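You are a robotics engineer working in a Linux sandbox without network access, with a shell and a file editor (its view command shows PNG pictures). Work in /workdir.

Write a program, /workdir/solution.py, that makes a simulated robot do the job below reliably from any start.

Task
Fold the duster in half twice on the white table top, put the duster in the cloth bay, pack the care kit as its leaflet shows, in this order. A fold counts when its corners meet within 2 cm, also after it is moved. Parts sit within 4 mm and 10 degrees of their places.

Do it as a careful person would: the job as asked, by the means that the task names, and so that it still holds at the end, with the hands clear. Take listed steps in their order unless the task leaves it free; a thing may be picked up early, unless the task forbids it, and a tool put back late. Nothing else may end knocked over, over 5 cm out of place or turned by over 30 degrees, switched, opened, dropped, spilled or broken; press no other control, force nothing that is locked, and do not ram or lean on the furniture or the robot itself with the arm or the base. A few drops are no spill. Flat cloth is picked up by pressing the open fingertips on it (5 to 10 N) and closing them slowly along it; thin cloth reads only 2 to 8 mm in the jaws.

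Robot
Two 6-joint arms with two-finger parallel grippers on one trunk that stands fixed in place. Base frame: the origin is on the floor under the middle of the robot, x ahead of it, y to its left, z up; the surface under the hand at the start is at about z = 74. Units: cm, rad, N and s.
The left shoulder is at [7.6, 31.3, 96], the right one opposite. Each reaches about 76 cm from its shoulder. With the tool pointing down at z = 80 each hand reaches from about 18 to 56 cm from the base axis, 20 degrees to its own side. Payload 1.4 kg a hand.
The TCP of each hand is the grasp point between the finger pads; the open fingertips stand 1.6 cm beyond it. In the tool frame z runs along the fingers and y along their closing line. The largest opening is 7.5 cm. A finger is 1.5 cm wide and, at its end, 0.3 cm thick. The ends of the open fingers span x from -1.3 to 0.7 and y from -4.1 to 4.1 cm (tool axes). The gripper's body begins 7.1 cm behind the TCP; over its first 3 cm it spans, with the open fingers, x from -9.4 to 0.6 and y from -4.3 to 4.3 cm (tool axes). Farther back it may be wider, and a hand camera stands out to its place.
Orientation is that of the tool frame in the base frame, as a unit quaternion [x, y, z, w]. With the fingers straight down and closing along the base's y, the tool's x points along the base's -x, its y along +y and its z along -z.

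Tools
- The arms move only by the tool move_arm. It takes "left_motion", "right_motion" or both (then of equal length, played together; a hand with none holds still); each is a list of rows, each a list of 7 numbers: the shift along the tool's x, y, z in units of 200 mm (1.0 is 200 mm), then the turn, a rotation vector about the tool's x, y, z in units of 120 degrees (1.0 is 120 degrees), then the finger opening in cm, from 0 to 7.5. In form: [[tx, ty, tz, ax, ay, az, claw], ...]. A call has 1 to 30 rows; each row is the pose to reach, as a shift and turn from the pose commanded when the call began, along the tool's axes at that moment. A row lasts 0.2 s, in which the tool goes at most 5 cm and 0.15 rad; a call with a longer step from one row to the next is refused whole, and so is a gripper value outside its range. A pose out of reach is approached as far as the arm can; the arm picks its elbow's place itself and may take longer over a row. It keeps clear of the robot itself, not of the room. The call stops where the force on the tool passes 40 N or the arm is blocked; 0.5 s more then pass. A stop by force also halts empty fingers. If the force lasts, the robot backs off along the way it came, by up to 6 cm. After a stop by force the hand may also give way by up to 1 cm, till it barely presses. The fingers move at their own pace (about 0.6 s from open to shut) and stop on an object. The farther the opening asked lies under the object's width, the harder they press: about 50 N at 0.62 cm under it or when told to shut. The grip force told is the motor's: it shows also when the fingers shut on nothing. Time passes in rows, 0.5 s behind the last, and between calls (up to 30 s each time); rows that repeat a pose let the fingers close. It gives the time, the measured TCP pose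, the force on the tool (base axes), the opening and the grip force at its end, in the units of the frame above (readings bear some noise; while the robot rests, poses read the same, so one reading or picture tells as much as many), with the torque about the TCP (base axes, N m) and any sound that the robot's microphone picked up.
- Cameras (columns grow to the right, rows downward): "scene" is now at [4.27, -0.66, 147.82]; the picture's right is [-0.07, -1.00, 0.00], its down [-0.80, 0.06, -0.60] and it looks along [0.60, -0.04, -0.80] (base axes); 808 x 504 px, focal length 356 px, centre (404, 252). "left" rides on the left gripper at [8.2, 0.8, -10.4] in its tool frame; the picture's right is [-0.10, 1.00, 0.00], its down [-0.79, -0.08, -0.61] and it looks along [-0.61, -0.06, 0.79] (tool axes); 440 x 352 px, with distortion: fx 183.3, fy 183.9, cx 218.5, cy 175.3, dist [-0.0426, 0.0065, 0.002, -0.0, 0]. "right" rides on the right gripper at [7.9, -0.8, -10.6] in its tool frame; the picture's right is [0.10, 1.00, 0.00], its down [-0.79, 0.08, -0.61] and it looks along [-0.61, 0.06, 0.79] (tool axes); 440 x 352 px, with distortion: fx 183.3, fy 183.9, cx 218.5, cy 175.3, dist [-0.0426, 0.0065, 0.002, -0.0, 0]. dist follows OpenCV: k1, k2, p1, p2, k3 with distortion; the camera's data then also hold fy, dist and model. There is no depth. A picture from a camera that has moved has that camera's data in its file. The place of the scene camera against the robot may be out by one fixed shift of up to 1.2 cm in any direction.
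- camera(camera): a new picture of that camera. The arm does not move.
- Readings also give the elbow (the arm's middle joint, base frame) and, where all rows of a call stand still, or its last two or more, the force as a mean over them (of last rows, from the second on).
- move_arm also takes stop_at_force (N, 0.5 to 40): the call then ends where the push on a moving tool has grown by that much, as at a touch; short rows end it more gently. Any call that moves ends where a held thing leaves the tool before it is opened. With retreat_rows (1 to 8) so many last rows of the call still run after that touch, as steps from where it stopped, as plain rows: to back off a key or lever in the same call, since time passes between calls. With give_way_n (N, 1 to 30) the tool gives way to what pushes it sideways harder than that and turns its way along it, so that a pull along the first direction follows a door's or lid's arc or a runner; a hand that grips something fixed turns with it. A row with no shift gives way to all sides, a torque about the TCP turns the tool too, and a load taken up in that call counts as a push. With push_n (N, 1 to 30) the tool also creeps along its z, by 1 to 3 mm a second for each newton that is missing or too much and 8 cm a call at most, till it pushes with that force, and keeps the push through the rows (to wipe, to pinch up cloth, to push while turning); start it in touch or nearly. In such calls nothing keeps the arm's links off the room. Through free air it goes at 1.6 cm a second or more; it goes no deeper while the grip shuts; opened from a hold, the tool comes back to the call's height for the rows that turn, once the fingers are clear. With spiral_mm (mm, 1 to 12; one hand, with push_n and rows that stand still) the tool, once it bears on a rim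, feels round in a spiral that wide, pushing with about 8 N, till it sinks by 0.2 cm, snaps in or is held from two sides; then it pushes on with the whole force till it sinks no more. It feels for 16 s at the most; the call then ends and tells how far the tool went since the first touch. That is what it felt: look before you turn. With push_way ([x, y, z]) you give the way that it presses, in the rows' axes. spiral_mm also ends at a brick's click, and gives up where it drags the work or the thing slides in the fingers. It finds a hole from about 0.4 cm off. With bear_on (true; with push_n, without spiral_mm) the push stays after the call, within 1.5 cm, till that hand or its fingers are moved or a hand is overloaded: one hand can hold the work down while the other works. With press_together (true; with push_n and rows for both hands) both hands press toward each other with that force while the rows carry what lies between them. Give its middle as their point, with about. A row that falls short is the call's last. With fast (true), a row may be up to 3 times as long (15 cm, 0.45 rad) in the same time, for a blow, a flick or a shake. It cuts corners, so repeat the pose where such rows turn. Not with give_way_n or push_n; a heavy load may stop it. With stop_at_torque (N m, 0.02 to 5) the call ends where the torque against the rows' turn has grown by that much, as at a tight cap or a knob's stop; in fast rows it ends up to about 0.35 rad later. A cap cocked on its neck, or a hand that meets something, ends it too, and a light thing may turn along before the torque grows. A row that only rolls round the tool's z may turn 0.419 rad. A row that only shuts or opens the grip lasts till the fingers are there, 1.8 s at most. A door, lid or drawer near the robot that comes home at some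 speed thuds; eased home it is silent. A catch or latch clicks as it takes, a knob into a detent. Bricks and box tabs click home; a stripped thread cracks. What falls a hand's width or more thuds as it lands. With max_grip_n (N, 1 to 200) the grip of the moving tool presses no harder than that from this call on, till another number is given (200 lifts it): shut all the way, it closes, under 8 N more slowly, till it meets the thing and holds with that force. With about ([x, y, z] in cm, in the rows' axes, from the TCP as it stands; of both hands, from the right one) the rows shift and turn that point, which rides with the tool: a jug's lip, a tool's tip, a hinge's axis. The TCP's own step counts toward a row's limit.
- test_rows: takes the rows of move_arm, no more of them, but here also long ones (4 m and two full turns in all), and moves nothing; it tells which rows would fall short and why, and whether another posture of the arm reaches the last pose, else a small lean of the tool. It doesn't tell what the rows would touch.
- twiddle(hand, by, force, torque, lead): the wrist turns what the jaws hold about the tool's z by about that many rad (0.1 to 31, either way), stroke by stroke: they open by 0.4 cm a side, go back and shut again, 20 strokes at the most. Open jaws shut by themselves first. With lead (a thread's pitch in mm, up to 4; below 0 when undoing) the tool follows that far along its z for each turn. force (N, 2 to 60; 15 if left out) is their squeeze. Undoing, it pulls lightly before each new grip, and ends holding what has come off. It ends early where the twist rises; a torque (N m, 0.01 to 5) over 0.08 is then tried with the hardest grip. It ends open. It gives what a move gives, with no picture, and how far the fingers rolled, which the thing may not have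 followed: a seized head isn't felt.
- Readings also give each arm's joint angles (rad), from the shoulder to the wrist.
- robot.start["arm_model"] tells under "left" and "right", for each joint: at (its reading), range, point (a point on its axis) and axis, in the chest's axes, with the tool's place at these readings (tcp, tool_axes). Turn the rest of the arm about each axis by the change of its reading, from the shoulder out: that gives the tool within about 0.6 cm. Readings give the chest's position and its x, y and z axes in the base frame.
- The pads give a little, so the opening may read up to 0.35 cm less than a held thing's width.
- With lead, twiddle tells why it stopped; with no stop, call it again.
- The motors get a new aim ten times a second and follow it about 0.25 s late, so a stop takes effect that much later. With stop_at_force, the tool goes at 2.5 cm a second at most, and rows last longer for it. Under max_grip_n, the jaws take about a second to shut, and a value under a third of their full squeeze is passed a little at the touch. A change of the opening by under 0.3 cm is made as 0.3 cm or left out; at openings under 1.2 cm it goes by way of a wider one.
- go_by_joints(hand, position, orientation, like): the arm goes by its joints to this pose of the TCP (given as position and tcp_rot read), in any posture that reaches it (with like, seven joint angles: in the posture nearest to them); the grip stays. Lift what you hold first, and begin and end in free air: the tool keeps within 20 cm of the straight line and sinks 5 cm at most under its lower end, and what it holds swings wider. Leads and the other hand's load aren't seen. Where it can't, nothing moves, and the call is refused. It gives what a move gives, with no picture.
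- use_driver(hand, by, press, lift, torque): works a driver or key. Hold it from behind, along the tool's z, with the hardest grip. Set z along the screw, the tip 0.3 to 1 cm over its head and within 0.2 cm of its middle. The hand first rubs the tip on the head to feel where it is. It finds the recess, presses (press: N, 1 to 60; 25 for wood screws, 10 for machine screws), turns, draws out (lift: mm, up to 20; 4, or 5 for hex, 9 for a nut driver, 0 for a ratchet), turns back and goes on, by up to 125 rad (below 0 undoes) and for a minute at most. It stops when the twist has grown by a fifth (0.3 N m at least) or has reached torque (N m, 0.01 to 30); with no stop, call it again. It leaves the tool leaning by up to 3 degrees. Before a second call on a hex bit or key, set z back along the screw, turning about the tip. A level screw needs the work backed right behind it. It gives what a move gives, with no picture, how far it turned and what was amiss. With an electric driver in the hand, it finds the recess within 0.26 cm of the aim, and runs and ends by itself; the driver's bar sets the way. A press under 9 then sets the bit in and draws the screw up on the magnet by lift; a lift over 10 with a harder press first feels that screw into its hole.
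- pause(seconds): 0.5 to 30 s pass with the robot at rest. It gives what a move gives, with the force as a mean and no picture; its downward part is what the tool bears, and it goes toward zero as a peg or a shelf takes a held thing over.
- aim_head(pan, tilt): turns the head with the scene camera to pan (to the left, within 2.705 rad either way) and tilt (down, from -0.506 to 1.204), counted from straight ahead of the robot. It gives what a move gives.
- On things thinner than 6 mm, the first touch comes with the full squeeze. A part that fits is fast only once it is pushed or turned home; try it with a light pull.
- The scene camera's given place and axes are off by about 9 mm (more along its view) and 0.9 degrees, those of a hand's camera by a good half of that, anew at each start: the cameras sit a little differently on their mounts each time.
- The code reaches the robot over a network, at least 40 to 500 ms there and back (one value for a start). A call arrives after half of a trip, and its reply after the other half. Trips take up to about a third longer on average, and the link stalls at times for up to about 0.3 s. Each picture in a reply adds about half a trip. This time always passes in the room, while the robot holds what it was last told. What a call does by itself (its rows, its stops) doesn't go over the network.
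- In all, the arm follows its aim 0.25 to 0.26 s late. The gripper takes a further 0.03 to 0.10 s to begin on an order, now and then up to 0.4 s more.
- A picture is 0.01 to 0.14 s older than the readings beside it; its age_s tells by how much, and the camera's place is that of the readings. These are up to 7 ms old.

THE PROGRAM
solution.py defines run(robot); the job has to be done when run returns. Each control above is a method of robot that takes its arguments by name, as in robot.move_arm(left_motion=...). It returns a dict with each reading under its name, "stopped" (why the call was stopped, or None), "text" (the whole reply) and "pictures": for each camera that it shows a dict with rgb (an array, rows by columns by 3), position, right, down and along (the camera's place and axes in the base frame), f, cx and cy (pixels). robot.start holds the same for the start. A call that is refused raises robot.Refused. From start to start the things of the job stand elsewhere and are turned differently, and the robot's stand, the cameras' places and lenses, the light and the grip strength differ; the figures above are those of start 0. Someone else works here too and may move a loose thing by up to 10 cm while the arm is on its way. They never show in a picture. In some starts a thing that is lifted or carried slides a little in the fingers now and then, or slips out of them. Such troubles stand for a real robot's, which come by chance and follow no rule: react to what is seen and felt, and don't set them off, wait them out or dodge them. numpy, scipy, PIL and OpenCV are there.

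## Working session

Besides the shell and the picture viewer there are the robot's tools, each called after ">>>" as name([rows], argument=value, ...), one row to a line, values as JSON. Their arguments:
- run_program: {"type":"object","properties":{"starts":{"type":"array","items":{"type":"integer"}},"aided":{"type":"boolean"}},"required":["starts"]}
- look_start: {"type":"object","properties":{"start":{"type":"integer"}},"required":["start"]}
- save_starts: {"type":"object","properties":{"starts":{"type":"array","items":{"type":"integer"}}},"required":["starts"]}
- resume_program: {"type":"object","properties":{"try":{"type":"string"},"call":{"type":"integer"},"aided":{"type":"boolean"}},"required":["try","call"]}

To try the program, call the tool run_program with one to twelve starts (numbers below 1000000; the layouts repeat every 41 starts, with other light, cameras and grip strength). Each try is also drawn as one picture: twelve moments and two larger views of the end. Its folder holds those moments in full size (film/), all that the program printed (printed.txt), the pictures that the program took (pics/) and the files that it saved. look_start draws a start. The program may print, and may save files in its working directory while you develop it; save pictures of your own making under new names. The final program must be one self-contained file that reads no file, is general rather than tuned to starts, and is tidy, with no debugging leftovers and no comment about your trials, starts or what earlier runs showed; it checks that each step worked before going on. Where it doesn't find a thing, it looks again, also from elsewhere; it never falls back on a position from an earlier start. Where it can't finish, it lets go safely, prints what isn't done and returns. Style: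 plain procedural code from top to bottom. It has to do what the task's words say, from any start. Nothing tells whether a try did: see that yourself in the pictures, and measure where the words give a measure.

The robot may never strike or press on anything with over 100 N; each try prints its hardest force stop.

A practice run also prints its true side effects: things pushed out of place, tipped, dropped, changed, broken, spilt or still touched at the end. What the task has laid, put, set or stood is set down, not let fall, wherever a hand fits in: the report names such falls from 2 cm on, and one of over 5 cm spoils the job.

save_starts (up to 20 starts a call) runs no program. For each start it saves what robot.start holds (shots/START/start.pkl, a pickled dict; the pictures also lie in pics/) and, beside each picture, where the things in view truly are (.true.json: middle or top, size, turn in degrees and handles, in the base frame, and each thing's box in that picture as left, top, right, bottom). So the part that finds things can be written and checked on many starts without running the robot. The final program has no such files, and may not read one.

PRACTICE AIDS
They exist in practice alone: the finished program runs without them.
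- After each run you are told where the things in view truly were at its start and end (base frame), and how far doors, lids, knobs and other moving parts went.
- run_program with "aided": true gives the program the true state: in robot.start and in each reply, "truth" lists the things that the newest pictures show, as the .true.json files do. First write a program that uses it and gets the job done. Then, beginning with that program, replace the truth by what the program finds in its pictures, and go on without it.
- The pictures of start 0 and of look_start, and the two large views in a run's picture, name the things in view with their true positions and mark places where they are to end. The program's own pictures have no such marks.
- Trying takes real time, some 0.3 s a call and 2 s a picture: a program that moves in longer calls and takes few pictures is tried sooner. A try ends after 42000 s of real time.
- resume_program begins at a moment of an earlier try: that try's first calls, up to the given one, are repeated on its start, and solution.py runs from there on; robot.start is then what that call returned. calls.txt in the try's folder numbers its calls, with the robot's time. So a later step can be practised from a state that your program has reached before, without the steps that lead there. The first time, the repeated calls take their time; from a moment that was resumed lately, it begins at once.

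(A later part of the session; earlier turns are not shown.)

```bash
cd /workdir && cat dev/d_parts.py
```

```text
# ---------------------------------------------------------------- what stands where

SEEN = 0.3


def find_table(view):
    """The middle of the table top: its outline is tried round about the caddy and the duster."""
    spots = grid(S["caddy"][0][:2] + [0, 18], S["caddy"][0][:2] + [26, 46], 0.5)
    return best_pose(TABLE, [view], spots, TABLE_Z, [np.eye(3)])[1][0][:2]


def block(low, high):
    """An obstacle (pose, half sizes, is round) that is square to the base frame."""
    low, high = np.array(low, float), np.array(high, float)
    return ((low + high) / 2, np.eye(3)), (high - low) / 2, False


def obstacles(without=()):
    """Everything that a hand has to keep off, by name."""
    x, y = S["table"]
    things = {name: (pose, PARTS[name]["size"] / 2, PARTS[name]["round"]) for name, pose in S["parts"].items()}
    things["caddy"] = (raised(S["caddy"], 1.55), np.append(CADDY_HALF, 1.55), False)
    things["bay"] = (chain(S["caddy"], (np.array([BAY_X, 0, 2.0]), np.eye(3))), np.array([11.0, 11.0, 2.0]), False)
    things["plate"] = block((-20, -PLATE[1], 78), PLATE - [0.5, 0, 0.5])
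    things["leaflet"] = block((x + 8, y - 54, 70), (x + 34, y + 1, 101))
    things["next table"] = block((0, y + 61, 70), (x + 40, y + 120, 78))
    if S["duster"] is not None:
        things["duster"] = S["duster"]
    return {name: thing for name, thing in things.items() if name not in without}


def distances(points, thing):
    (p, R), half, is_round = thing
    q = (points - p) @ R
    over = np.abs(q) - half
    if is_round:
        over = np.stack([np.hypot(q[..., 0], q[..., 1]) - half[0], over[..., 2]], -1)
    return np.linalg.norm(np.maximum(over, 0), axis=-1) + np.minimum(over.max(-1), 0)


def clearance(points, things):
    return min(float(distances(points, thing).min()) for thing in things.values())


def hand_points(opening):
    """Points on the fingers, the gripper's body and its camera, in tool axes."""
    body = [[-4.4 + 5 * math.cos(a), 5 * math.sin(a), z] for a in np.arange(10) * math.pi / 5
            for z in (-7.1, -10.0, -14.0, -18.0)]
    rail = [[x, y, -7.1] for x in (0.6, -2.0, -4.5, -7.0) for y in np.linspace(-7, 7, 7)]
    camera = [[8.6 + x, y, -11.4 + z] for x in (-1.7, 1.7) for y in (-2.2, 0, 2.2) for z in (-1.7, 1.7)]
    return np.vstack([finger_points(opening, 1), finger_points(opening, -1), body, rail, camera, [[4.0, 0, -11.0]]])


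def placed(points, pose):
    return pose[0] + points @ pose[1].T


def table_spots(step, border):
    x, y = S["table"]
    return grid((max(x - 34 + border, 17), y - 59 + border), (x + 34 - border, y + 59 - border), step)


def is_upright(pose):
    return pose[1][2, 2] > 0.95


def search_part(name, views, near=None, stands=False):
    """Looks for the part in these pictures wherever nothing else is known to be. Gives its support and pose."""
    spots = table_spots(0.5, 1.5)
    if near is not None:
        spots = spots[np.linalg.norm(spots - near[:2], axis=1) < 6]
    places = np.column_stack([spots, np.full(len(spots), TABLE_Z + 1)])
    things = obstacles((name, "duster", "plate", "caddy", "bay"))
    free = np.min([distances(places, thing) - 2 * (key == "leaflet") for key, thing in things.items()], 0) > 0.3
    x, y, _ = ((places - S["caddy"][0]) @ S["caddy"][1]).T
    on_caddy = (np.abs(x) < CADDY_HALF[0]) & (np.abs(y) < CADDY_HALF[1])
    levels = [(TABLE_Z, ~on_caddy)]
    if not stands:
        levels += [(TABLE_Z + FOAM_Z, on_caddy & (x < BAY_X - BAY_HALF)), (TABLE_Z + 0.9, on_caddy & (x > BAY_X - BAY_HALF))]
    found = [(0.0, None)]
    for level, there in levels:
        for fallen in (False,) if stands else (False, True):
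            if (free & there).any():
                score, pose = find_part(name, views, spots[free & there], level, fallen)
                found.append((score - 0.04 * fallen - 0.1 * (level > TABLE_Z), pose))
    print("search", name, len(views), *["%.2f %s" % (a, b[0].round(1)) for a, b in found if b and a > 0.2], S["truth"].get(TN[name], {}).get("centre"))  # DEV
    return max(found, key=lambda pair: pair[0])


def overviews(spot, hand=None):
    """Two pictures of the spot by a hand's camera, from well above everything and from either side."""
    hand, views = hand or ("left" if spot[1] > -5 else "right"), []
    park("left" if hand == "right" else "right")
    for side in (-0.4, 0.4):
        reach = np.clip(norm(spot[:2] - BASE[hand][:2]) - 4, 24, 42)
        p = at(BASE[hand][:2] + reach * heading(bearing(hand, spot) - side / 2), 93.0)
        p[0] = max(p[0], 27.0)
        here = S["aim"][hand]
        travel({hand: [with_room(hand, raised(here, max(0.0, 93 - here[0][2]))),
                       (p, tool(bearing(hand, spot) + side, 0.1 if reach > 30 else -0.1))]})
        views.append(look(hand))
    return views


def locate(name):
    """Finds a part that is not where it was thought to be: from the head, then from close by with a hand's camera."""
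    last = S["parts"].pop(name, None)
    park("left", "right")
    views = [look("scene")]
    middle = at(S["table"] + [-10, 25], TABLE_Z)
    spots = [None, S.pop("lost at", middle if last is None else last[0]), middle, middle - [0, 35, 0],
             middle + [-14, 12, 0], S["caddy"][0], middle + [22, 10, 0]]
    for spot in spots:
        if spot is not None:
            views += overviews(spot)
        score, pose = search_part(name, views)
        if score > 0.25:
            close = overviews(pose[0])
            score, pose = search_part(name, views[:1] + close, pose[0])
            if score > 0.42:
                S["parts"][name] = pose
                return
            views += close
    raise Failed(f"the part '{name}' is not to be found")


def check_parts():
    """Looks whether the loose parts still stand where they were, and finds those again that have been moved."""
    view = look("scene")
    for name, (p, R) in list(S["parts"].items()):
        places = np.column_stack([grid(p[:2] - 1.2, p[:2] + 1.2, 0.3), np.full(81, p[2])])
        score = float(support(PARTS[name], [view], places, R).max())
        before, at_the_time = S["shown"].get(name, (0.0, p))
        S["shown"][name] = (score, p)
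        if name not in S["packed"] and score < 0.4 * before and norm(p - at_the_time) < 0.5:
            print("moved?", name, score, before)  # DEV
            del S["shown"][name]
            locate(name)


# ---------------------------------------------------------------- planning a part's move

GRIP_HEIGHT = {"pot": 5.2, "tin": 4.65, "bottle": 6.2, "cork": 6.0, **{stick: 5.7 for stick in STICKS}}


def grasp_of(name, pitch, crosswise):
    """The tool's pose in the part's frame, and how wide the part is between the fingers.
    At full stretch only the fingertips take it."""
    size, R = PARTS[name]["size"], tool(math.pi / 2 * crosswise, pitch)
    short = 0.22 * size[crosswise] * (pitch > 1.0)
    pad = at(-short * heading(math.pi / 2 * crosswise), GRIP_HEIGHT[name] - 1.0 - size[2] / 2)
    return (pad - R @ [-0.3, 0, 1.0], R), size[1 - crosswise]


def variants(name, pose):
    """The poses in which the part looks the same."""
    count = 24 if PARTS[name]["round"] else 2 if name == "cork" else 4
    ends = [pose] if PARTS[name]["round"] or is_upright(pose) else [pose, (pose[0], pose[1] @ rot([math.pi, 0, 0]))]
    return [turned(end, 2 * math.pi * k / count) for end in ends for k in range(count)]


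def tool_on(pose, grasp):
    """The tool's pose for this grasp of a part at pose, with the fingertips kept off the table."""
    held_at = chain(pose, grasp)
    return raised(held_at, max(0.0, TABLE_Z + 0.35 - placed(finger_points(2, 1), held_at)[:, 2].min()))


def behind_plate(held_at, point):
    """Whether the robot's plate hides the point from the camera of a hand at this pose."""
    eye = placed(np.array([8.0, 0, -10.5]), held_at)
    x, y, _ = eye + (point - eye) * (eye[2] - PLATE[2]) / (eye[2] - point[2])
    return eye[2] > PLATE[2] and x < PLATE[0] + 1.2 and abs(y) < PLATE[1]


def easiest(hand, options, grasp, opening, things, limit=math.inf):
    """Of (cost, part's pose) options the cheapest at which the hand can hold the part, clear of everything."""
    ranked = []
    for cost, pose in options:
        held_at = tool_on(pose, grasp)
        q = motor_joints(hand, *held_at)
        spare = min((q - LOW).min(), (HIGH - q).min())
        if spare > 0.04 and abs(held_at[1][2, 1]) < 0.15:
            ranked.append((cost + 0.25 * abs(q[5]) + 0.3 * abs(q[4]) + 2 * max(0.0, 0.3 - spare), pose, held_at))
    best, points = None, hand_points(opening)
    for cost, pose, held_at in sorted(ranked, key=lambda entry: entry[0]):
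        if cost >= limit:
            break
        cloud = placed(points, held_at)
        room = min(clearance(cloud, things), cloud[:, 2].min() - TABLE_Z + 0.5)
        cost += 0.8 * max(0.0, 1.5 - room)
        cost += 0.4 * behind_plate(held_at, pose[0] - 2 * UP)
        if room > 0.3 and cost < limit and has_room(hand, held_at):
            best, limit = (cost, pose), cost
    return best


def plan_move(hand, name, goals, pitches, without=()):
    """The best way for a hand to take the part and set it at one of the (cost, pose) goals, or None."""
    things, best = obstacles((name, "duster", *without)), None
    starts = [(0.0, pose) for pose in variants(name, S["parts"][name])]
    if PARTS[name]["round"] and is_upright(starts[0][1]):
        starts.append((0.0, (starts[0][1][0], rot([0, 0, bearing(hand, starts[0][1][0])]))))
    for pitch in sorted(np.radians(pitches), key=abs):
        for crosswise in (0, 1) if name == "cork" else (0,):
            grasp, width = grasp_of(name, pitch, crosswise)
            limit = (best["cost"] if best else math.inf) - abs(pitch)
            start = easiest(hand, starts, grasp, min(width + 2.0, OPEN), things, limit)
            goal = start and easiest(hand, goals, grasp, width + 0.8, things, limit - start[0])
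            if goal:
                best = {"hand": hand, "name": name, "cost": abs(pitch) + start[0] + goal[0], "grasp": grasp,
                        "width": width, "start": start[1], "goal": goal[1], "pitch": pitch}
    return best


def standing_places(name, hand, wanted, allowed):
    """(cost, pose) for standing the part on free table at one of the allowed spots, cheaper near wanted."""
    spots = table_spots(2.0, 5.5)
    spots = spots[allowed(spots) & (spots[:, 0] > 27) & (np.linalg.norm(spots - BASE[hand][:2], axis=1) < 56)]
    places = np.column_stack([spots, np.full(len(spots), TABLE_Z + 2)])
    room = np.min([distances(places, thing) for thing in obstacles((name,)).values()], 0) - PARTS[name]["size"][0] / 2
    costs = np.where(room > 2.5, 0.06 * np.linalg.norm(spots - wanted, axis=1) + 0.3 * np.maximum(0, 6 - room), np.inf)
    order = [i for i in np.argsort(costs) if np.isfinite(costs[i])]
    z = TABLE_Z + PARTS[name]["size"][2] / 2
    return [(costs[i], (at(spots[i], z), rot([0, 0, bearing(hand, spots[i]) + turn])))
            for i in order[:10] + order[10::12] for turn in (0, 0.75, -0.75, math.pi / 2, -math.pi / 2)]


# ---------------------------------------------------------------- moving a part

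def go_over(hand, goal, load=None):
    """Takes the hand to goal: empty over the top of everything, with a load (its points) as low as is safe."""
    points, things = hand_points(S["grip"][hand]), obstacles()
    points = points if load is None else np.vstack([points, load])
    ends = (S["aim"][hand], goal)
    for level in np.arange(TABLE_Z + (13 if load is None else 2.5), TABLE_Z + 15, 1.5):
        way = [raised(pose, max(0.0, level - placed(points, pose)[:, 2].min())) for pose in ends]
        way[1:1] = [(at([30, pose[0][1]], pose[0][2]), pose[1]) for pose in way
                    if pose[0][0] < 29 and abs(pose[0][1]) < 48 and norm(goal[0][:2] - ends[0][0][:2]) > 6]
        frames = frames_along({hand: way}, 2.0)[len(frames_along({hand: way[:1]}, 2.0)):]
        if all(clearance(placed(points, frame[hand][:2]), things) > 1.4 for frame in frames):
            break
    way = [with_room(hand, way[0]), *way[1:-1], with_room(hand, way[-1])]
    return travel({hand: [raised(ends[0], 1.0), *way, goal]})


def settle(hand, goal, step=2.0):
    """Moves to goal and takes up once what the soft joints leave between the command and the pose."""
    whole = straight(hand, *goal, step=step)
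    behind = goal[0] - S["pose"][hand][0]
    if whole and 0.12 < norm(behind) < 1.0:
        whole = straight(hand, goal[0] + behind, goal[1])
    return whole


def closer_look(name, view, pose, radius):
    """The part's pose in a hand's picture if it still rests the same way near pose, or is hidden there; else None."""
    shape = PARTS[name]
    if behind_plate(view["tool"], pose[0]):
        return pose
    turns = [0.0] if shape["round"] and is_upright(pose) else np.arange(-0.3, 0.31, 0.15)
    score, found = best_pose(shape, [view], grid(pose[0][:2] - radius, pose[0][:2] + radius, 0.2), pose[0][2],
                             [rot([0, 0, turn]) @ pose[1] for turn in turns], shaded=True)
    keep(view, name + "_look", shapes=[(shape, found)] if found else [])  # DEV
    print("look", name, "%.2f" % score, found and found[0] - pose[0], S["truth"].get(TN[name], {}).get("centre"))  # DEV
    return found if score > SEEN else None


def take(plan):
    """Grips the part as planned. Gives its pose in the tool's frame, or None if it was not there or not gripped."""
    hand, name, grasp, pose = plan["hand"], plan["name"], plan["grasp"], plan["start"]
    S["grip"][hand] = min(plan["width"] + 2.0, OPEN)
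    top = placed(PARTS[name]["edges"][0], pose)[:, 2].max()
    above = top + 1.0 - placed(finger_points(2, 1), tool_on(pose, grasp))[:, 2].min()
    if not go_over(hand, raised(tool_on(pose, grasp), above)):
        return None
    for radius, height in ((1.6, above), (0.6, 0.0)):
        seen = closer_look(name, look(hand), pose, radius)
        if seen is None:
            straight(hand, *raised(S["aim"][hand], above - height))
            return None
        pose = S["parts"][name] = seen
        goal = tool_on(pose, grasp)
        if height and norm(goal[0][:2] - S["pose"][hand][0][:2]) > 0.3:
            straight(hand, *raised(goal, height))
        if (height or norm(goal[0] - S["pose"][hand][0]) > 0.15) and not settle(hand, goal):
            straight(hand, *raised(S["aim"][hand], above))
            return None
    set_grip([hand], [plan["width"] + 0.8, plan["width"] + 0.3, 0.0, 0.0])
    st(hand, "gripped")  # DEV
    if not holds(plan):
        let_go_of(plan)
        return None
    view = look(hand)
    return in_hand(plan, view, centred(name, chain(inverse(view["tool"]), pose)))


def centred(name, held):
    """The part's pose in the tool's frame once the pads have centred and squared it."""
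    p, R = held
    closing = R[1] * [1, 1, 0] if PARTS[name]["round"] else np.round(R[1])
    return p * [1, 0, 1], rot(np.cross(R @ unit(closing), [0, 1, 0])) @ R


< truncated lines 306-372 >
...    plan = plan or plan_move(hand, other, goals, pitches)
    if plan is None:
        return False
    if hand == "left" and S["aim"]["right"][0][1] > -25 or hand == "right" and S["aim"]["left"][0][1] < 45:
        park("left" if hand == "right" else "right")
    print("shift", hand, plan["name"], "pitch %.0f cost %.2f" % (np.degrees(plan["pitch"]), plan["cost"]), plan["start"][0], plan["goal"][0])  # DEV
    held = take(plan)
    if held is None or not stand(plan, held):
        put_back(plan, held) if held is not None and holds(plan) else locate(plan["name"])
    return True


# ---------------------------------------------------------------- packing

POCKET_PITCHES = (0, 5, 10, 15, 20, -8, -15)
LAST_BIT = 1.05


def pocket_pose(name):
    x, y = ROUND_POCKETS[name][:2] if name in ROUND_POCKETS else (FRONT_ROW_X, S["stick pockets"].get(name, 0.0))
    seat = np.array([x, y, FLOOR_Z + PARTS[name]["size"][2] / 2])
    return chain(S["caddy"], (seat, rot([0, 0, math.pi / 2])))


def pocket_goals(name):
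    """The part's poses in its pocket; for want of room it may be let go to slide down the last bit by itself."""
    return [(0.5 * short, raised(pose, short)) for pose in variants(name, pocket_pose(name))
            for short in ((0.0, LAST_BIT) if name in STICKS else (0.0,))]


def pockets_in_reach(shift):
    """Whether, with the caddy shifted so, the right hand could set each part in next to the earlier ones."""
    actual = {key: S[key] for key in ("caddy", "parts")}
    S.update(caddy=(S["caddy"][0] + at(shift, 0), S["caddy"][1]), parts={})
    for name in PARTS:
        grasps = (grasp_of(name, pitch, crosswise) for pitch in np.radians(POCKET_PITCHES)
                  for crosswise in ((0, 1) if name == "cork" else (0,)))
        if not any(easiest("right", pocket_goals(name), grasp, width + 0.8, obstacles()) for grasp, width in grasps):
            print("pocket out of reach", name, shift)  # DEV
            break
        S["parts"][name] = pocket_pose(name)
    all_in = len(S["parts"]) == len(PARTS)
    S.update(actual)
    return all_in


def locate_caddy():
    """Finds the caddy anew; the packed parts have gone along with it."""
    park("right")
    views = [look("scene")]
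    score, pose = find_caddy(views)
    if score < SEEN or norm(pose[0] - S["caddy"][0]) > 0.5:
        spot = (S["caddy"] if score < SEEN else pose)[0]
        score, pose = find_caddy(views + overviews(spot, "right"))
        if score < SEEN:
            raise Failed("the caddy is not to be found")
        S["caddy"] = pose
        S["parts"].update({name: pocket_pose(name) for name in S["packed"]})
    print("caddy", score, pose[0], np.degrees(rotvec(pose[1])[2]), S["truth"].get("care kit caddy", {}).get("centre"))  # DEV


def push_caddy(wall, towards, yaw, pitch, distance):
    """Pushes on a point of the caddy's wall with both open fingertips; wall, towards and yaw are in its frame."""
    R, way = S["caddy"][1] @ tool(yaw, pitch), S["caddy"][1] @ at(heading(towards), 0)
    fingers = finger_points(OPEN, 1)[:16] @ R.T
    touch = placed(at(wall, 1.4), S["caddy"]) - way * (fingers @ way).max() - UP * fingers[:, 2].min()
    S["grip"]["right"] = OPEN
    if go_over("right", (touch - 1.2 * way + UP * 4, R)):
        straight("right", touch - 1.2 * way, step=1.5)
        straight("right", touch + way * distance, step=0.6)
        behind = float((S["aim"]["right"][0] - S["pose"]["right"][0]) @ way)
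        straight("right", touch + way * (distance + min(behind + 0.2, 2.2)), step=0.4, rest=1)
        st("right", "pushed")  # DEV
        straight("right", S["pose"]["right"][0] - 1.3 * way, step=1.0)
    locate_caddy()


def slide_caddy_sideways(y):
    for _ in range(3):
        by = y - S["caddy"][0][1]
        if abs(by) > 1.2:
            side = math.copysign(1, by)
            push_caddy((0, -side * CADDY_HALF[1]), side * math.pi / 2, -math.pi / 2, 0.0 if by > 0 else 0.6, abs(by))


def bring_pockets_in_reach():
    """Where the front pockets lie too close to the robot, pushes the empty caddy a little way off."""
    shifts = [(0, 0), (1.5, 0), (3, 0)] + [(3, -aside) for aside in (2.5, 5, 7.5, 10, 12.5)]
    ahead, aside = next((shift for shift in shifts if pockets_in_reach(np.array(shift) - [0.7, 0])), shifts[-1])
    print("shift caddy", ahead, aside)  # DEV
    slide_caddy_sideways(S["caddy"][0][1] + aside)
    if ahead:
        push_caddy((BAY_X + BAY_HALF, 0), 0.0, 0.0, 0.6, ahead)


def read_labels(views):
    """Which stick belongs in which pocket, from the colours of the labels in front of the pockets."""
    spots = placed(np.array([[LABEL_X, y, FOAM_Z] for y in STICK_POCKETS_Y]), S["caddy"])
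    votes = np.zeros((4, 4))
    for view in views:
        pixels = project(view, spots)
        votes += [sample(likeness(view, stick), pixels) * sample(view["free"], pixels, 0) for stick in STICKS]
    print("labels", votes)  # DEV
    return {STICKS[i]: STICK_POCKETS_Y[j] for i, j in zip(*linear_sum_assignment(-votes))}


def leaving_out(view, clouds):
    """The same picture without what these clouds of points cover."""
    covered = np.zeros_like(view["free"])
    for points in clouds:
        ahead = points[(points - view["pose"][0]) @ view["pose"][1][:, 2] > 1.0]
        if len(ahead):
            cv2.fillPoly(covered, [cv2.convexHull(np.int32(project(view, ahead) + 0.5))], 1)
    return dict(view, free=view["free"] * (1 - cv2.dilate(covered, np.ones((7, 7), np.uint8))))


def above_foam(name):
    return upper_part(PARTS[name], FOAM_Z - FLOOR_Z - PARTS[name]["size"][2] / 2 - 0.1)


def packed_clouds():
    return [placed(above_foam(name)["edges"][0], S["parts"][name]) for name in S["packed"]]


def unhidden(view, point):
    """The same picture without the packed parts that stand nearer to the camera than this point."""
    eye = view["pose"][0][:2]
    return leaving_out(view, [cloud for cloud in packed_clouds() if norm(cloud.mean(0)[:2] - eye) < norm(point[:2] - eye) - 1])


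def caddy_from(view):
    """The caddy's pose as this close picture shows it, or None if it is no longer there."""
    pose = fit_pose(CADDY, [view], S["caddy"], [0.5, 0.5, 0.2, 0.004, 0.004, 0.015], (7, 4, 2, 1.5))
    score = support(CADDY, [view], pose[0][None], pose[1], shaded=True)[0]
    print("caddy_from %.2f" % score)  # DEV
    return pose if score > 0.2 else None


def height_in_pocket(name, view):
    """How far above its seat the picture shows the part in its pocket, or None if it is not there."""
    view = unhidden(view, pocket_pose(name)[0])
    p, R = chain(caddy_from(leaving_out(view, packed_clouds())) or S["caddy"], chain(inverse(S["caddy"]), pocket_pose(name)))
    heights = np.arange(-0.3, 3.0, 0.15)
    scores = np.max([support(above_foam(name), [view], p + [x, y, 0] + heights[:, None] * UP, R, shaded=True)
                     for x, y in grid((-0.1, -0.1), (0.1, 0.1), 0.1)], 0) - 0.05 * np.maximum(heights - 0.3, 0)
    print("in pocket", name, "%.2f at %.2f" % (scores.max(), heights[scores.argmax()]), "low %.2f" % scores[:6].max())  # DEV
    keep(view, name + "_in", shapes=[(above_foam(name), (p + heights[scores.argmax()] * UP, R))])  # DEV
    return heights[scores.argmax()] if scores.max() > 0.15 else None


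# The way of a part's lowest corner into the pocket's corner: two shifts, the height over the foam, the share of tilt.
ENTRY = [(-0.25, -0.25, 0.7, 1), (-0.25, -0.25, 0.3, 1), (-0.25, -0.25, 0.0, 1), (-0.25, -0.25, -0.3, 1), (-0.25, -0.25, -0.5, 1),
         (0.0, -0.25, -0.55, 1), (0.3, -0.25, -0.55, 1), (0.6, -0.2, -0.55, 1), (0.45, 0.1, -0.6, 1),
         (0.35, 0.4, -0.6, 1), (0.3, 0.65, -0.65, 1), (0.3, 0.45, -0.8, 0.9), (0.3, 0.3, -1.0, 0.7),
         (0.2, 0.2, -1.2, 0.45), (0.1, 0.1, -1.4, 0.2), (0, 0, -1.6, 0), (0, 0, -1.6, 0)]


def entry_way(name, goal, lean):
    """The part's poses on the way into the pocket: tilted towards lean, its low corner is guided by the walls."""
    size = PARTS[name]["size"]
    corner = at(lean * size[:2] * (0.35 if PARTS[name]["round"] else 0.5), -size[2] / 2)
    tilt = np.cross(UP, at(lean * np.maximum(0.28 / size[:2], 0.05), 0))
    return [chain(goal, (corner + at(lean * [a, b], FOAM_Z - FLOOR_Z + height) - rot(tilt * share) @ corner,
                         rot(tilt * share))) for a, b, height, share in ENTRY]


def leans_for(plan, held, goal):
    """The sides towards which the hand has room to tilt the part, the best first."""
    hand, things, ranked = plan["hand"], obstacles((plan["name"],)), []
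    for lean in np.array([(1, 1), (-1, -1), (1, -1), (-1, 1)]):
        way = [chain(pose, inverse(held)) for pose in entry_way(plan["name"], goal, lean)[::3]]
        room = min(clearance(placed(hand_points(plan["width"]), pose), things) for pose in way)
        if room > 0.2 and min(margin(hand, *pose) for pose in way) > 0.02 and accepted(hand, way[:4]):
            ranked.append((-min(room, 1.0), len(ranked), lean))
    print("leans", ranked)  # DEV
    return [lean for _, _, lean in sorted(ranked)] or [np.zeros(2)]


def line_up(plan, held, seat, lean):
    """Brings the part to the start of its way in by the hand's camera. Gives the tool's way and the part's hold."""
    hand, name = plan["hand"], plan["name"]
    held = in_hand(plan, look(hand), held)
    for _ in range(4):
        view = look(hand)
        caddy = caddy_from(leaving_out(view, packed_clouds() + [placed(PARTS[name]["edges"][0], chain(view["tool"], held))]))
        if caddy is None:
            return None, held
        way = [chain(pose, inverse(held)) for pose in entry_way(name, chain(caddy, seat), lean)]
        off = np.append(way[0][0] - view["tool"][0], rotvec(way[0][1] @ view["tool"][1].T))
        keep(view, name + "_servo", shapes=[(CADDY, caddy), (PARTS[name], chain(view["tool"], held))], k=2)  # DEV
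        T = S["truth"]  # DEV
        if TN[name] in T and "care kit caddy" in T:  # DEV
            print("servo", name, off[:3], np.degrees(off[3:]), "caddy", caddy[0] - S["caddy"][0], "err", np.array(T[TN[name]]["centre"]) - T["care kit caddy"]["centre"] + [0, 0, 1.7] - chain(view["tool"], held)[0] + caddy[0], T["care kit caddy"]["centre"])  # DEV
        if norm(off[:3] * [1, 1, 0.5]) < 0.18 and norm(off[3:]) < 0.025:
            break
        straight(hand, *nudged(S["aim"][hand], off))
    return way, held


def insert(plan, held):
    """Carries the part over its pocket and sets it in. Tells whether it is in; if not, it may still be held."""
    hand, name, depth = plan["hand"], plan["name"], FOAM_Z - FLOOR_Z
    goal = (pocket_pose(name)[0], plan["goal"][1])
    seat, rest = chain(inverse(S["caddy"]), goal), LAST_BIT - (plan["goal"][0] - goal[0])[2]
    if not carry(plan, held, raised(goal, depth + 1.6)):
        return False
    for lean in (leans_for(plan, held, goal) * 6)[:6]:
        way, held = line_up(plan, held, seat, lean)
        if way is None:
            break
        lag = 0.5 * (S["aim"][hand][0] - S["pose"][hand][0])
        play(rows_through([{hand: (p + lag, R, 0.0)} for p, R in way[1:]]))
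        above = S["pose"][hand][0][2] - way[-1][0][2]
        st(hand, "entered %s %.2f" % (lean, above))  # DEV
        if holds(plan) and above < 0.7:
            if rest > 0.5:
                straight(hand, *raised(S["aim"][hand], -rest - 0.45), step=0.5, rest=1)
                st(hand, "home %.2f" % (S["pose"][hand][0][2] - way[-1][0][2] + rest))  # DEV
            let_go_of(plan, 0.9)
            return True
        if not holds(plan):
            S["lost at"] = S["pose"][hand][0]
            break
        straight(hand, *raised(way[-1], 3.2))
    return False


def put_back(plan, held):
    """Stands a part that could not be brought to its goal on free table."""
    hand, name = plan["hand"], plan["name"]
    goals = standing_places(name, hand, S["pose"][hand][0][:2], lambda spots: spots[:, 1] > S["caddy"][0][1])
    choice = easiest(hand, goals, plan["grasp"], plan["width"] + 0.8, obstacles((name,)))
    if choice is None or not stand(dict(plan, goal=choice[1]), held):
        if holds(plan):
            raise Failed(f"there is no way to set the part '{name}' down")
        locate(name)


def handy(spots):
    """Which of these spots the right hand reaches with its fingers straight down."""
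    return (np.linalg.norm(spots - BASE["right"][:2], axis=1) < 46) & (spots[:, 1] > S["caddy"][0][1])


def pack(name):
    """Gets the part into its pocket; the left hand first passes it over where the right one cannot reach it."""
    relay = np.array([max(30.0, S["table"][0] - 27), -8.0])
    for _ in range(10):
        park("left")
        if S["aim"]["right"][0][1] > S["caddy"][0][1] + 12:
            park("right")
        check_parts()
        plan = plan_move("right", name, pocket_goals(name), POCKET_PITCHES)
        if plan is None:
            hands = ("left", "right") if S["parts"][name][0][1] > 3 else ("right", "left")
            if not any(shift_part(hand, name, relay - [0, 8 * (hand == "right")], handy) for hand in hands):
                locate(name)
            continue
        print("insert", name, "pitch %.0f cost %.2f" % (np.degrees(plan["pitch"]), plan["cost"]), plan["start"][0], np.degrees(angle_of(-chain(plan["goal"], plan["grasp"])[1][:, 0])).round(), plan["goal"][0][2] - pocket_pose(name)[0][2])  # DEV
        held = take(plan)
        if held is not None and insert(plan, held):
            height = height_in_pocket(name, look("right"))
            if height is None:
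                heights = [height_in_pocket(name, view) for view in overviews(pocket_pose(name)[0], "right")]
                height = min((height for height in heights if height is not None), default=None)
            S["parts"][name] = raised(pocket_pose(name), height or 0.0)
            if height is not None and height < 0.7:
                S["parts"][name] = pocket_pose(name)
                S["packed"].append(name)
                return
            if height is None:
                locate(name)
        elif held is not None and holds(plan):
            put_back(plan, held)
            locate_caddy()
        else:
            locate(name)
    raise Failed(f"the part '{name}' is not in its pocket")


def survey_things(views):
    """Finds the caddy, the table and the parts in the survey's pictures."""
    views = [studied(view) for view in views]
    score, S["caddy"] = find_caddy([view for view in views if view["name"] != "left"])
    if score < SEEN:
        raise Failed("the caddy is not to be found")
    S.update(table=find_table(views[0]), parts={}, packed=[], shown={}, duster=None)
    S["stick pockets"] = read_labels([view for view in views if view["name"] == "right"])
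    print("caddy", score, S["caddy"][0], "table", S["table"], S["stick pockets"])  # DEV
    for name in PARTS:
        score, pose = search_part(name, [view for view in views if view["name"] != "right"], stands=True)
        if score > SEEN:
            S["parts"][name] = pose
        if score < 0.45:
            locate(name)
```

```bash
cd /workdir && cat dev/tops.py dev/sum.sh dev/p8.py dev/e9.py; sed -n 1,110p dev/c_see.py
```

```text
import sys,glob,cv2,numpy as np,os,re
# tops.py NNN [regex] [size] [starts]: one row per start
run=sys.argv[1]; pat=sys.argv[2] if len(sys.argv)>2 else '_T'; H=int(sys.argv[3]) if len(sys.argv)>3 else 170
ds=sorted(glob.glob(f'/workdir/runs/{run}_start*'),key=lambda d:int(d.split('start')[-1]))
if len(sys.argv)>4: ds=[d for d in ds if d.split('start')[-1] in sys.argv[4].split(',')]
rows=[];W=1800
for d in ds:
    cur=[]
    for f in sorted(glob.glob(d+'/s[0-9]*.png')):
        if not re.search(pat,os.path.basename(f)): continue
        im=cv2.imread(f)
        if im.shape[:2]==(352,440) and os.environ.get('CROP'): im=im[110:300,110:330]
        im=cv2.resize(im,(im.shape[1]*H//im.shape[0],H),interpolation=cv2.INTER_AREA if H<im.shape[0] else cv2.INTER_CUBIC)
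        cv2.putText(im,d.split('start')[-1]+':'+os.path.basename(f)[1:-4].lstrip('0'),(2,12),0,0.42,(0,0,255),1)
        if sum(c.shape[1] for c in cur)+im.shape[1]>W: rows.append(cur);cur=[]
        cur.append(im)
    if cur:
        if rows and os.environ.get('PACK') and sum(c.shape[1] for c in rows[-1]+cur)<=W: rows[-1]+=cur
        else: rows.append(cur)
rows=[np.hstack(r) for r in rows]; W=max(r.shape[1] for r in rows)
cv2.imwrite('/tmp/m.png',np.vstack([np.pad(r,((0,0),(0,W-r.shape[1]),(0,0))) for r in rows]))
#!/bin/bash
for d in /workdir/runs/$1_start*; do echo == $(basename $d); grep -E "${2:-shift caddy| caddy 0|PLAY|search [a-z]+ [13578] |FAILED|moved|leans \[\]|entered.*\] (0\.[789]|[1-9])}" $d/log.txt | sed -E "s/\{'name.*//; s/np.float64//g; s/array//g; s/; the commanded.*//" | cut -c1-${3:-200}; tail -n 3 $d/printed.txt 2>/dev/null; done
import os; os.chdir('/workdir/dev')
for f in('a_core','b_cal','c_see','d_parts'): exec(open(f+'.py').read())
import pickle,glob,json,sys
np.set_printoptions(suppress=True,precision=2,linewidth=200)
TN={'pot':'touch up pot','tin':'green beeswax tin','bottle':'worktop oil bottle','cork':'cork block',**{c:c+' filler stick' for c in ("black", "brown", "yellow", "white")}}
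accepted=lambda *a:True
def load(run,tag='survey'):
    S.update(pickle.load(open(f'/workdir/runs/{run}/state_{tag}.pkl','rb')))
def pic(run,n,g=7.5):
    f=glob.glob(f'/workdir/runs/{run}/pics/{n:03d}_*.png')[0]; name=f[:-4].split('_')[-1]
    j=json.load(open(f[:-3]+'json')); j['rgb']=cv2.imread(f)[:,:,::-1].copy()
    return studied(calibrated(dict(camera_of(j),name=name,gap=g)))

def cloth_mask(view):
    a, b, light = np.moveaxis(cv2.GaussianBlur(view["tones"], (0, 0), 0.7), -1, 0)
    return np.uint8((a > 0.27) & (a < 0.7) & (b > 0.55)) * view["free"]

def run(robot):
    begin(robot)
    views = calibrate()
    print('calibrated')
    survey_things(views)
    park('left', 'right')
    v = look('scene')
    c = max(cv2.findContours(cloth_mask(v), cv2.RETR_EXTERNAL, cv2.CHAIN_APPROX_NONE)[0], key=cv2.contourArea)
    P = on_plane(v, c[:, 0], 75)[:, :2]
    (x, y), (w, h), a = cv2.minAreaRect(P.astype(np.float32))
    S['duster'] = ((np.array([x, y, 75.5]), rot([0, 0, d(a)])), np.array([w / 2, h / 2, 2.0]), False)
    print(S['duster'])
    dump('survey')
    try:
        y0 = S['caddy'][0][1]
        bring_pockets_in_reach()
        for name in PARTS:
            pack(name)
            print('packed', name)
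        slide_caddy_sideways(y0)
    except Failed as e:
        print('FAILED', e)
    park('left', 'right')
    snap()


# ---------------------------------------------------------------- shapes

# Colours against the table's white: log red/green, log green/blue and log brightness, then their tolerances.
COLOURS = {"red": (0.95, 0.05, -0.9, 0.25, 0.12, 0.6), "green": (-0.52, 0.45, -0.9, 0.2, 0.18, 0.6),
           "amber": (0.46, 0.52, -1.0, 0.11, 0.14, 0.5), "cork": (0.245, 0.375, -0.45, 0.06, 0.08, 0.5),
           "brown": (0.29, 0.19, -1.15, 0.09, 0.08, 0.4), "black": (0.0, -0.03, -1.35, 0.07, 0.08, 0.35),
           "yellow": (0.19, 0.87, -0.5, 0.08, 0.2, 0.6), "cream": (0.07, 0.15, -0.5, 0.07, 0.09, 0.5),
           "white": (0.0, 0.025, -0.15, 0.06, 0.06, 0.55), "foam": (-0.15, 0.08, -1.2, 0.1, 0.1, 0.45),
           "card": (0.3, 0.35, -0.6, 0.1, 0.12, 0.6)}

# Along a finger: z, the x of its back and its thickness, in tool axes.
FINGER = [(1.6, -0.9, 0.25), (0.0, -2.0, 0.45), (-1.0, -2.6, 0.65), (-2.0, -3.3, 1.1), (-3.0, -4.0, 1.55),
          (-4.0, -4.7, 1.95), (-5.0, -5.5, 2.3), (-6.0, -6.3, 2.7), (-7.0, -7.0, 3.0)]


def shape_of(size, is_round, edges, skin):
    """edges: (point, direction, normal, other normal, is a crease); skin: (point, normal, colour)."""
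    return {"size": np.array(size), "round": is_round, "edges": [np.array(column) for column in zip(*edges)],
            "skin": [np.array(column) for column in zip(*skin)]}


def box_shape(size, colour):
    half, axes, edges, skin = np.array(size) / 2, np.eye(3), [], []
    for i, j, k in ((0, 1, 2), (1, 2, 0), (2, 0, 1)):
        count = max(3, round(size[i] * 1.2))
        for a in (1, -1):
            for b in (1, -1):
                edges += [(half * (a * axes[j] + b * axes[k] + t * axes[i]), axes[i], a * axes[j], b * axes[k], True)
                          for t in np.linspace(-1, 1, 2 * count + 1)[1::2] * 0.9]
                skin += [(half * (a * axes[i] + 0.45 * b * axes[j] + t * axes[k]), a * axes[i], colour)
                         for t in (-0.5, 0.5)]
    return shape_of(size, False, edges, skin)


def round_shape(sections):
    """A body of revolution from (lower z, its radius, upper z, its radius, colour), bottom first."""
    height, width, edges, skin = sections[-1][2], 2 * max(section[1] for section in sections), [], []
    for n in range(24):
        out, before, after = (at(heading((n + d) * math.pi / 12), 0) for d in (0, -0.5, 0.5))
        for k, (z0, r0, z1, r1, colour) in enumerate(sections):
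            low, high = out * r0 + UP * (z0 - height / 2), out * r1 + UP * (z1 - height / 2)
            slope = UP * (r0 - r1) / (z1 - z0)
            count = max(2, round((z1 - z0) * 1.2))
            edges += [(low + (high - low) * t, unit(high - low), before + slope, after + slope, False)
                      for t in np.linspace(0, 1, 2 * count + 1)[1::2]]
            if k == 0 or colour != sections[k - 1][4]:
                edges.append((low, np.cross(UP, out), out, -UP if k == 0 else out, True))
            if n % 3 == 0:
                skin.append(((low + high) / 2, unit(out + slope), colour))
        edges.append((high, np.cross(UP, out), out, UP, True))
        if n % 4 == 0:
            skin.append((high - out * r1 / 2, UP, colour))
    return shape_of((width, width, height), True, edges, skin)


# The kit's parts in the leaflet's order, with the frame at their middle and z along their upright axis.
PARTS = {"pot": round_shape([(0, 1.6, 3.9, 1.6, "white"), (4.0, 1.47, 5.8, 1.47, "red")]),
         "tin": round_shape([(0, 2.87, 4.6, 2.9, "green")]),
         "bottle": round_shape([(0, 2.17, 2.0, 2.17, "amber"), (2.0, 2.18, 7.3, 2.18, "cream"),
                                (7.3, 2.25, 9.6, 1.05, "amber"), (9.65, 1.22, 11.2, 1.22, "black")]),
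         "cork": box_shape((5.7, 2.7, 7.5), "cork"),
         **{colour: box_shape((1.9, 1.9, 6.0), colour) for colour in ("black", "brown", "yellow", "white")}}
STICKS = ("black", "brown", "yellow", "white")

# The caddy, with its frame on the table under its middle and x towards the cloth bay.
FOAM_Z, RIM_Z, FLOOR_Z = 3.05, 3.4, 0.4
CADDY_HALF, BAY_X, BAY_HALF = np.array([17.35, 11.0]), 6.35, 10.6
ROUND_POCKETS = {"bottle": (-8.7, 6.8, 2.3), "tin": (-8.7, 0.0, 3.0), "pot": (-8.7, -6.8, 1.7)}
FRONT_ROW_X, STICK_POCKETS_Y, LABEL_X = -14.93, (9.15, 5.45, -5.45, -9.15), -16.69


def level_edges(x, y, half_x, half_y, z, spacing, sides=(0, 1, 2, 3)):
    """Edge points round a level rectangle; its sides are counted from the far one to the left."""
    edges = []
    for side in sides:
        out = at(heading(side * math.pi / 2), 0)
        along = np.cross(UP, out)
        count = max(2, round(2 * (half_x if side % 2 else half_y) / spacing))
        edges += [([x, y, z] + (out + t * along) * [half_x, half_y, 0], along, UP, UP, True)
                  for t in np.linspace(-1, 1, 2 * count + 1)[1::2] * 0.92]
    return edges


def caddy_shape():
    edges, skin = level_edges(FRONT_ROW_X, 0, 1.41, 2.96, FOAM_Z, 0.7), []
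    for x, y, radius in ROUND_POCKETS.values():
        for out in (at(heading(n * math.pi / 12), 0) for n in range(24)):
            edges.append(([x, y, FOAM_Z] + out * radius, np.cross(UP, out), UP, UP, True))
    for y in STICK_POCKETS_Y:
        edges += level_edges(FRONT_ROW_X, y, 1.01, 1.01, FOAM_Z, 0.65)
        edges += level_edges(LABEL_X, y, 0.55, 1.33, FOAM_Z, 0.65, (0, 1, 3))
    edges += level_edges(BAY_X, 0, 11.0, 11.0, RIM_Z, 1.3, (0, 1, 3))
    edges += level_edges(BAY_X, 0, BAY_HALF, BAY_HALF, RIM_Z, 1.3)
    edges += level_edges(-11.0, 0, 6.35, 11.0, FOAM_Z, 1.1, (1, 2, 3))
    for y in np.linspace(-10, 10, 7):
        skin += [([x, y, FOAM_Z], UP, "foam") for x in (-5.2, -12.3, -13.2)]
        skin += [([x, y, RIM_Z], UP, "card") for x in (-3.5, 6.0, 16.0)]
    return shape_of((34.7, 22.0, RIM_Z), False, edges, skin)


CADDY = caddy_shape()
TABLE_HALF = np.array([35.0, 60.2])
TABLE = shape_of((*2 * TABLE_HALF, 0), False, level_edges(0, 0, *TABLE_HALF, 0, 2.0, (0, 1, 3)),
                 [([x, y, 0], UP, "white") for x in (-15, 10, 31) for y in (-56, 25, 56)])


def finger_points(opening, side):
    return np.array([[x, side * (opening / 2 + y), z] for z, back, thick in FINGER
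```

```bash
cd /workdir && python3 dev/tops.py 026 _T 170 && sed -n 1,140p runs/026_start21/log.txt | cut -c1-230 | tail -n 75
```

```text
 185.8 stood left p [41.44 35.55 79.92] aim [41.38 35.62 79.56] F [-0.2, 0.1, 1.0] T [0.0, -0.01, 0.01] gap 1.81 56.6 None
 192.3 shift left cork pitch 0 cost 1.18 [42.62 14.07 77.75] [51.43 33.62 77.75]
 201.8 look cork 0.78 [0.19 0.07 0.  ] [42.9, 14.0, 77.7]
 205.4 look cork 0.76 [ 0.1  -0.02  0.  ] [42.9, 14.0, 77.7]
 211.1 gripped left p [42.74 14.35 80.1 ] aim [42.91 14.34 80.11] F [-0.4, 0.2, -0.2] T [-0.01, -0.01, -0.01] gap 2.62 57.0 None
 211.1 in hand 0.48 [-0.27 -0.    2.36] [0. 0. 0.] [0. 0. 0.]
 215.0 in hand 0.48 [-0.27 -0.    2.36] [0. 0. 0.] [0. 0. 0.]
 217.5 stood left p [51.16 33.79 80.1 ] aim [51.15 33.6  79.81] F [-3.1, -0.1, -0.4] T [-0.02, -0.04, 0.02] gap 2.62 57.2 None
 224.4 shift left black pitch 10 cost 1.08 [52.9  10.59 77.  ] [27.43 21.62 77.  ]
 234.7 look black 0.82 [ 0.36  0.09 -0.  ] [53.1, 10.6, 77.0]
 238.1 look black 0.82 [0.18 0.05 0.  ] [53.1, 10.6, 77.0]
 241.2 gripped left p [52.94 11.11 79.34] aim [52.94 11.08 79.21] F [0.3, 0.0, -0.8] T [0.02, 0.0, 0.01] gap 1.82 57.0 None
 241.2 in hand 0.49 [-0.19  0.    2.39] [0. 0. 0.] [0. 0. 0.]
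 245.6 in hand 0.57 [-0.19  0.    2.39] [0. 0. 0.] [0. 0. 0.]
 248.2 stood left p [26.9  21.75 79.19] aim [26.87 21.85 79.02] F [0.8, 0.0, 2.5] T [-0.02, 0.01, 0.02] gap 1.82 57.5 None
 256.6 shift left brown pitch 30 cost 2.02 [51.53 -2.33 77.  ] [33.43 19.62 77.  ]
 267.2 look brown 0.78 [ 0.3  -0.13 -0.  ] [51.7, -2.6, 77.0]
 271.8 look brown 0.76 [0.25 0.05 0.  ] [51.7, -2.6, 77.0]
 277.2 gripped left p [51.73 -1.81 79.54] aim [51.84 -1.7  79.35] F [-0.2, 0.1, 0.5] T [-0.02, -0.02, -0.03] gap 1.82 57.1 None
 277.2 in hand 0.53 [0.72 0.   2.53] [0. 0. 0.] [0. 0. 0.]
 281.3 in hand 0.55 [0.72 0.   2.53] [0. 0. 0.] [0. 0. 0.]
 284.0 stood left p [32.77 19.81 79.42] aim [32.82 19.86 79.25] F [0.8, 0.6, 0.5] T [0.01, -0.01, 0.01] gap 1.82 57.3 None
 292.0 zone left with []
 294.4 MARK clear
 294.4 top 12 loop ([[45.2, -20.5, 74.1], [53.9, -25.7, 74.1], [45.2, -21.4, 78.3], [41.5, -6.6, 74.1]], 0.22, 79.9) area 174 [10.1, 10.6, 15.8, 14.4, 4.3, 22.8]
 294.4 edges []
 303.3 corner left scene [41.74 -6.14] [ 0.8 -0.6] hand [41.8 -6.2] [ 0.73 -0.68] 9.00 (3, array([-0.3, -0.1]))
 316.8 pinch left p [44.66 -8.54 75.51] aim [44.66 -8.54 75.51] F [-1.3, 3.1, 7.0] T [-0.02, -0.07, 0.01] gap 0.29 11.5 None
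 318.2    asked [44.09 -7.91 74.  ] now [44.09 -7.69 74.42] gap 0.29
 327.9 top 15 kite ([[38.9, -2.5, 74.1], [42.0, -15.4, 74.1], [37.4, -0.7, 74.1], [47.5, 12.8, 76.8]], 0.35, 79.4) area 312 [13.3, 15.4, 17.1, 17.8, 2.3, 28.9]
 337.3 corner right scene [ 41.11 -16.1 ] [0.35 0.94] hand [ 40.79 -15.61] [0.27 0.96] 0.32 (1, array([1.2, 0.5]))
 343.9 pinch right p [ 41.86 -13.4   76.  ] aim [ 41.86 -13.4   76.  ] F [-0.4, 0.0, 8.7] T [0.02, 0.02, -0.02] gap 0.0 43.9 None
 345.3    asked [ 41.42 -13.39  74.  ] now [ 41.17 -13.71  76.23] gap 0.0
 347.1 corner right scene [ 40.79 -15.61] [0.27 0.96] hand [ 41.25 -15.62] [0.31 0.95] 0.32 (1, array([2.1, 0.5]))
 355.8 pinch right p [ 42.93 -12.82  75.93] aim [ 42.93 -12.82  75.93] F [-0.4, 0.5, 8.1] T [0.06, 0.0, 0.01] gap 0.21 57.5 None
 357.2    asked [ 42.1  -13.06  74.  ] now [ 42.41 -13.12  75.94] gap 0.21
 362.8 stretch 27.9 27.28 0.27 0.21
 364.0 stretch 30.4 29.5 0.27 0.21
 365.2 stretch 32.9 31.17 0.29 0.21
 373.0 top 19 triangle ([[31.6, -9.3, 74.1], [46.5, -23.6, 75.7], [33.5, -5.3, 74.1], [51.8, 10.7, 74.1]], 0.45, 78.4) area 382 [20.7, 22.5, 24.3, 28.4, 4.4, 34.7]
 378.4 corner left scene [31.93 -9.05] [1.   0.06] hand [32.01 -9.33] [1.   0.03] 0.67 (0, array([-0.4,  0.3]))
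 385.7    PLAY None ["left hand out of reach, approached as far as the arm can: row 13 (row 13: the arm would meet the robot's body; short by 0.0 cm and 0.0 rad)"]
 387.6 pinch left p [34.26 -9.89 75.41] aim [34.26 -9.89 75.41] F [-0.4, 0.3, 7.7] T [0.04, -0.08, 0.03] gap 0.0 43.8 None
 389.0    asked [34.3  -9.27 74.  ] now [33.85 -9.31 74.63] gap 0.0
 390.6 corner left scene [32.01 -9.33] [1.   0.03] hand [ 32.25 -10.8 ] [1.   0.04] 0.28 (0, array([-0.6,  0.2]))
 395.6    PLAY None ["left hand out of reach, approached as far as the arm can: row 9 (row 9: the arm would meet the robot's body; short by 0.0 cm and 0.0 rad)"]
 401.6    PLAY None ["left hand out of reach, approached as far as the arm can: row 1 (row 1: the arm would meet the robot's body; short by 0.0 cm and 0.0 rad)"]
 401.6 pinch left p [ 35.39 -11.25  75.48] aim [ 35.39 -11.25  75.48] F [-1.0, 2.1, 3.5] T [-0.03, 0.02, -0.03] gap 0.19 0.4 None
 403.6    asked [ 34.95 -10.68  74.  ] now [ 35.16 -11.01  75.73] gap 0.0
 405.4 corner left scene [ 32.25 -10.8 ] [1.   0.04] hand [ 31.94 -11.97] [1.   0.08] 0.29 (0, array([-0.3,  0.2]))
 412.7 pinch left p [ 34.69 -12.26  75.49] aim [ 34.69 -12.26  75.49] F [-0.7, 1.3, 7.7] T [0.02, 0.03, -0.02] gap 0.18 47.1 None
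 414.0    asked [ 34.78 -11.73  74.  ] now [ 34.38 -11.62  74.57] gap 0.18
 420.7 stretch 22.0 18.33 0.18 0.19
 435.7 top 24 loop ([[50.1, 3.8, 76.7], [51.3, -18.9, 75.4], [33.9, -24.9, 74.1], [31.0, 4.2, 74.1]], 0.7, 77.0) area 609 [22.8, 18.5, 29.2, 19.3, 33.1, 30.8]
 435.7 edges [(np.float64(1.21), array([30.7 ,  4.31]), array([ 33.99, -24.41]))]
 444.9 corner left scene [30.7   4.31] [ 0.77 -0.64] hand [30.75  4.16] [ 0.78 -0.63] 0.43 (3, array([0.2, 0.3]))
 451.8 pinch left p [33.1   2.18 75.48] aim [33.1   2.18 75.48] F [-0.7, 0.9, 7.6] T [0.02, 0.02, 0.01] gap 0.0 44.0 None
 453.2    asked [32.54  2.72 74.  ] now [32.71  2.52 76.13] gap 0.0
 454.9 corner left scene [30.75  4.16] [ 0.78 -0.63] hand [29.77  4.23] [ 0.74 -0.67] 0.35 (3, array([-0.2,  0.2]))
 461.6 pinch left p [32.09  1.9  75.47] aim [32.09  1.9  75.47] F [-0.6, 0.4, 6.9] T [0.05, 0.03, 0.0] gap 0.0 44.2 None
 462.9    asked [31.77  2.42 74.  ] now [31.64  2.32 75.74] gap 0.0
 464.3 corner left scene [29.77  4.23] [ 0.74 -0.67] hand [29.19  4.7 ] [ 0.78 -0.63] 0.38 (3, array([-0.5, -0. ]))
 473.5 pinch left p [31.76  2.44 75.42] aim [31.76  2.44 75.42] F [0.1, 1.8, 7.1] T [0.0, 0.0, -0.02] gap 0.18 44.0 None
 475.0    asked [31.4  2.9 74. ] now [31.53  2.75 75.7 ] gap 0.18
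 483.6 corner right scene [ 33.99 -24.41] [0.6 0.8] hand [ 31.25 -22.07] [0.63 0.78] 0.33 (2, array([-0.3, -0.3]))
 490.3 pinch right p [ 32.95 -19.88  75.84] aim [ 32.95 -19.88  75.84] F [-0.1, -0.2, 7.2] T [0.02, 0.0, 0.0] gap 0.18 57.2 None
 491.7    asked [ 32.69 -20.27  74.  ] now [ 32.62 -19.96  76.86] gap 0.18
 497.0 stretch 23 22.49 0.18 0.18
 498.2 stretch 25.5 23.07 0.18 0.18
 502.6 top 31 laid ([[26.8, 4.6, 74.1], [32.6, -23.6, 75.4], [49.6, -20.7, 76.5], [49.0, 6.5, 77.3]], 0.79, 77.9) area 691 [28.8, 17.3, 27.2, 22.5, 34.1, 34.3]
 504.9 MARK laid
 504.9 edges [(np.float64(2.0), array([26.98,  4.61]), array([ 32.62, -23.25]))]
 509.5 placed ([[25.6, 4.3, 74.1], [32.4, -23.5, 75.1], [32.3, -23.1, 75.4], [26.8, 3.6, 76.4]], 0.49, 76.9) [28.6, 0.5, 27.3, 2.7, 28.2, 27.7]
 523.5 top 36 half ([[25.5, 4.3, 74.1], [32.3, -23.8, 74.3], [31.8, -23.3, 75.0], [26.5, 3.6, 74.2]], 0.5, 75.9) area 419 [28.9, 1.0, 27.4, 1.2, 28.3, 28.0]
 525.8 MARK half
```

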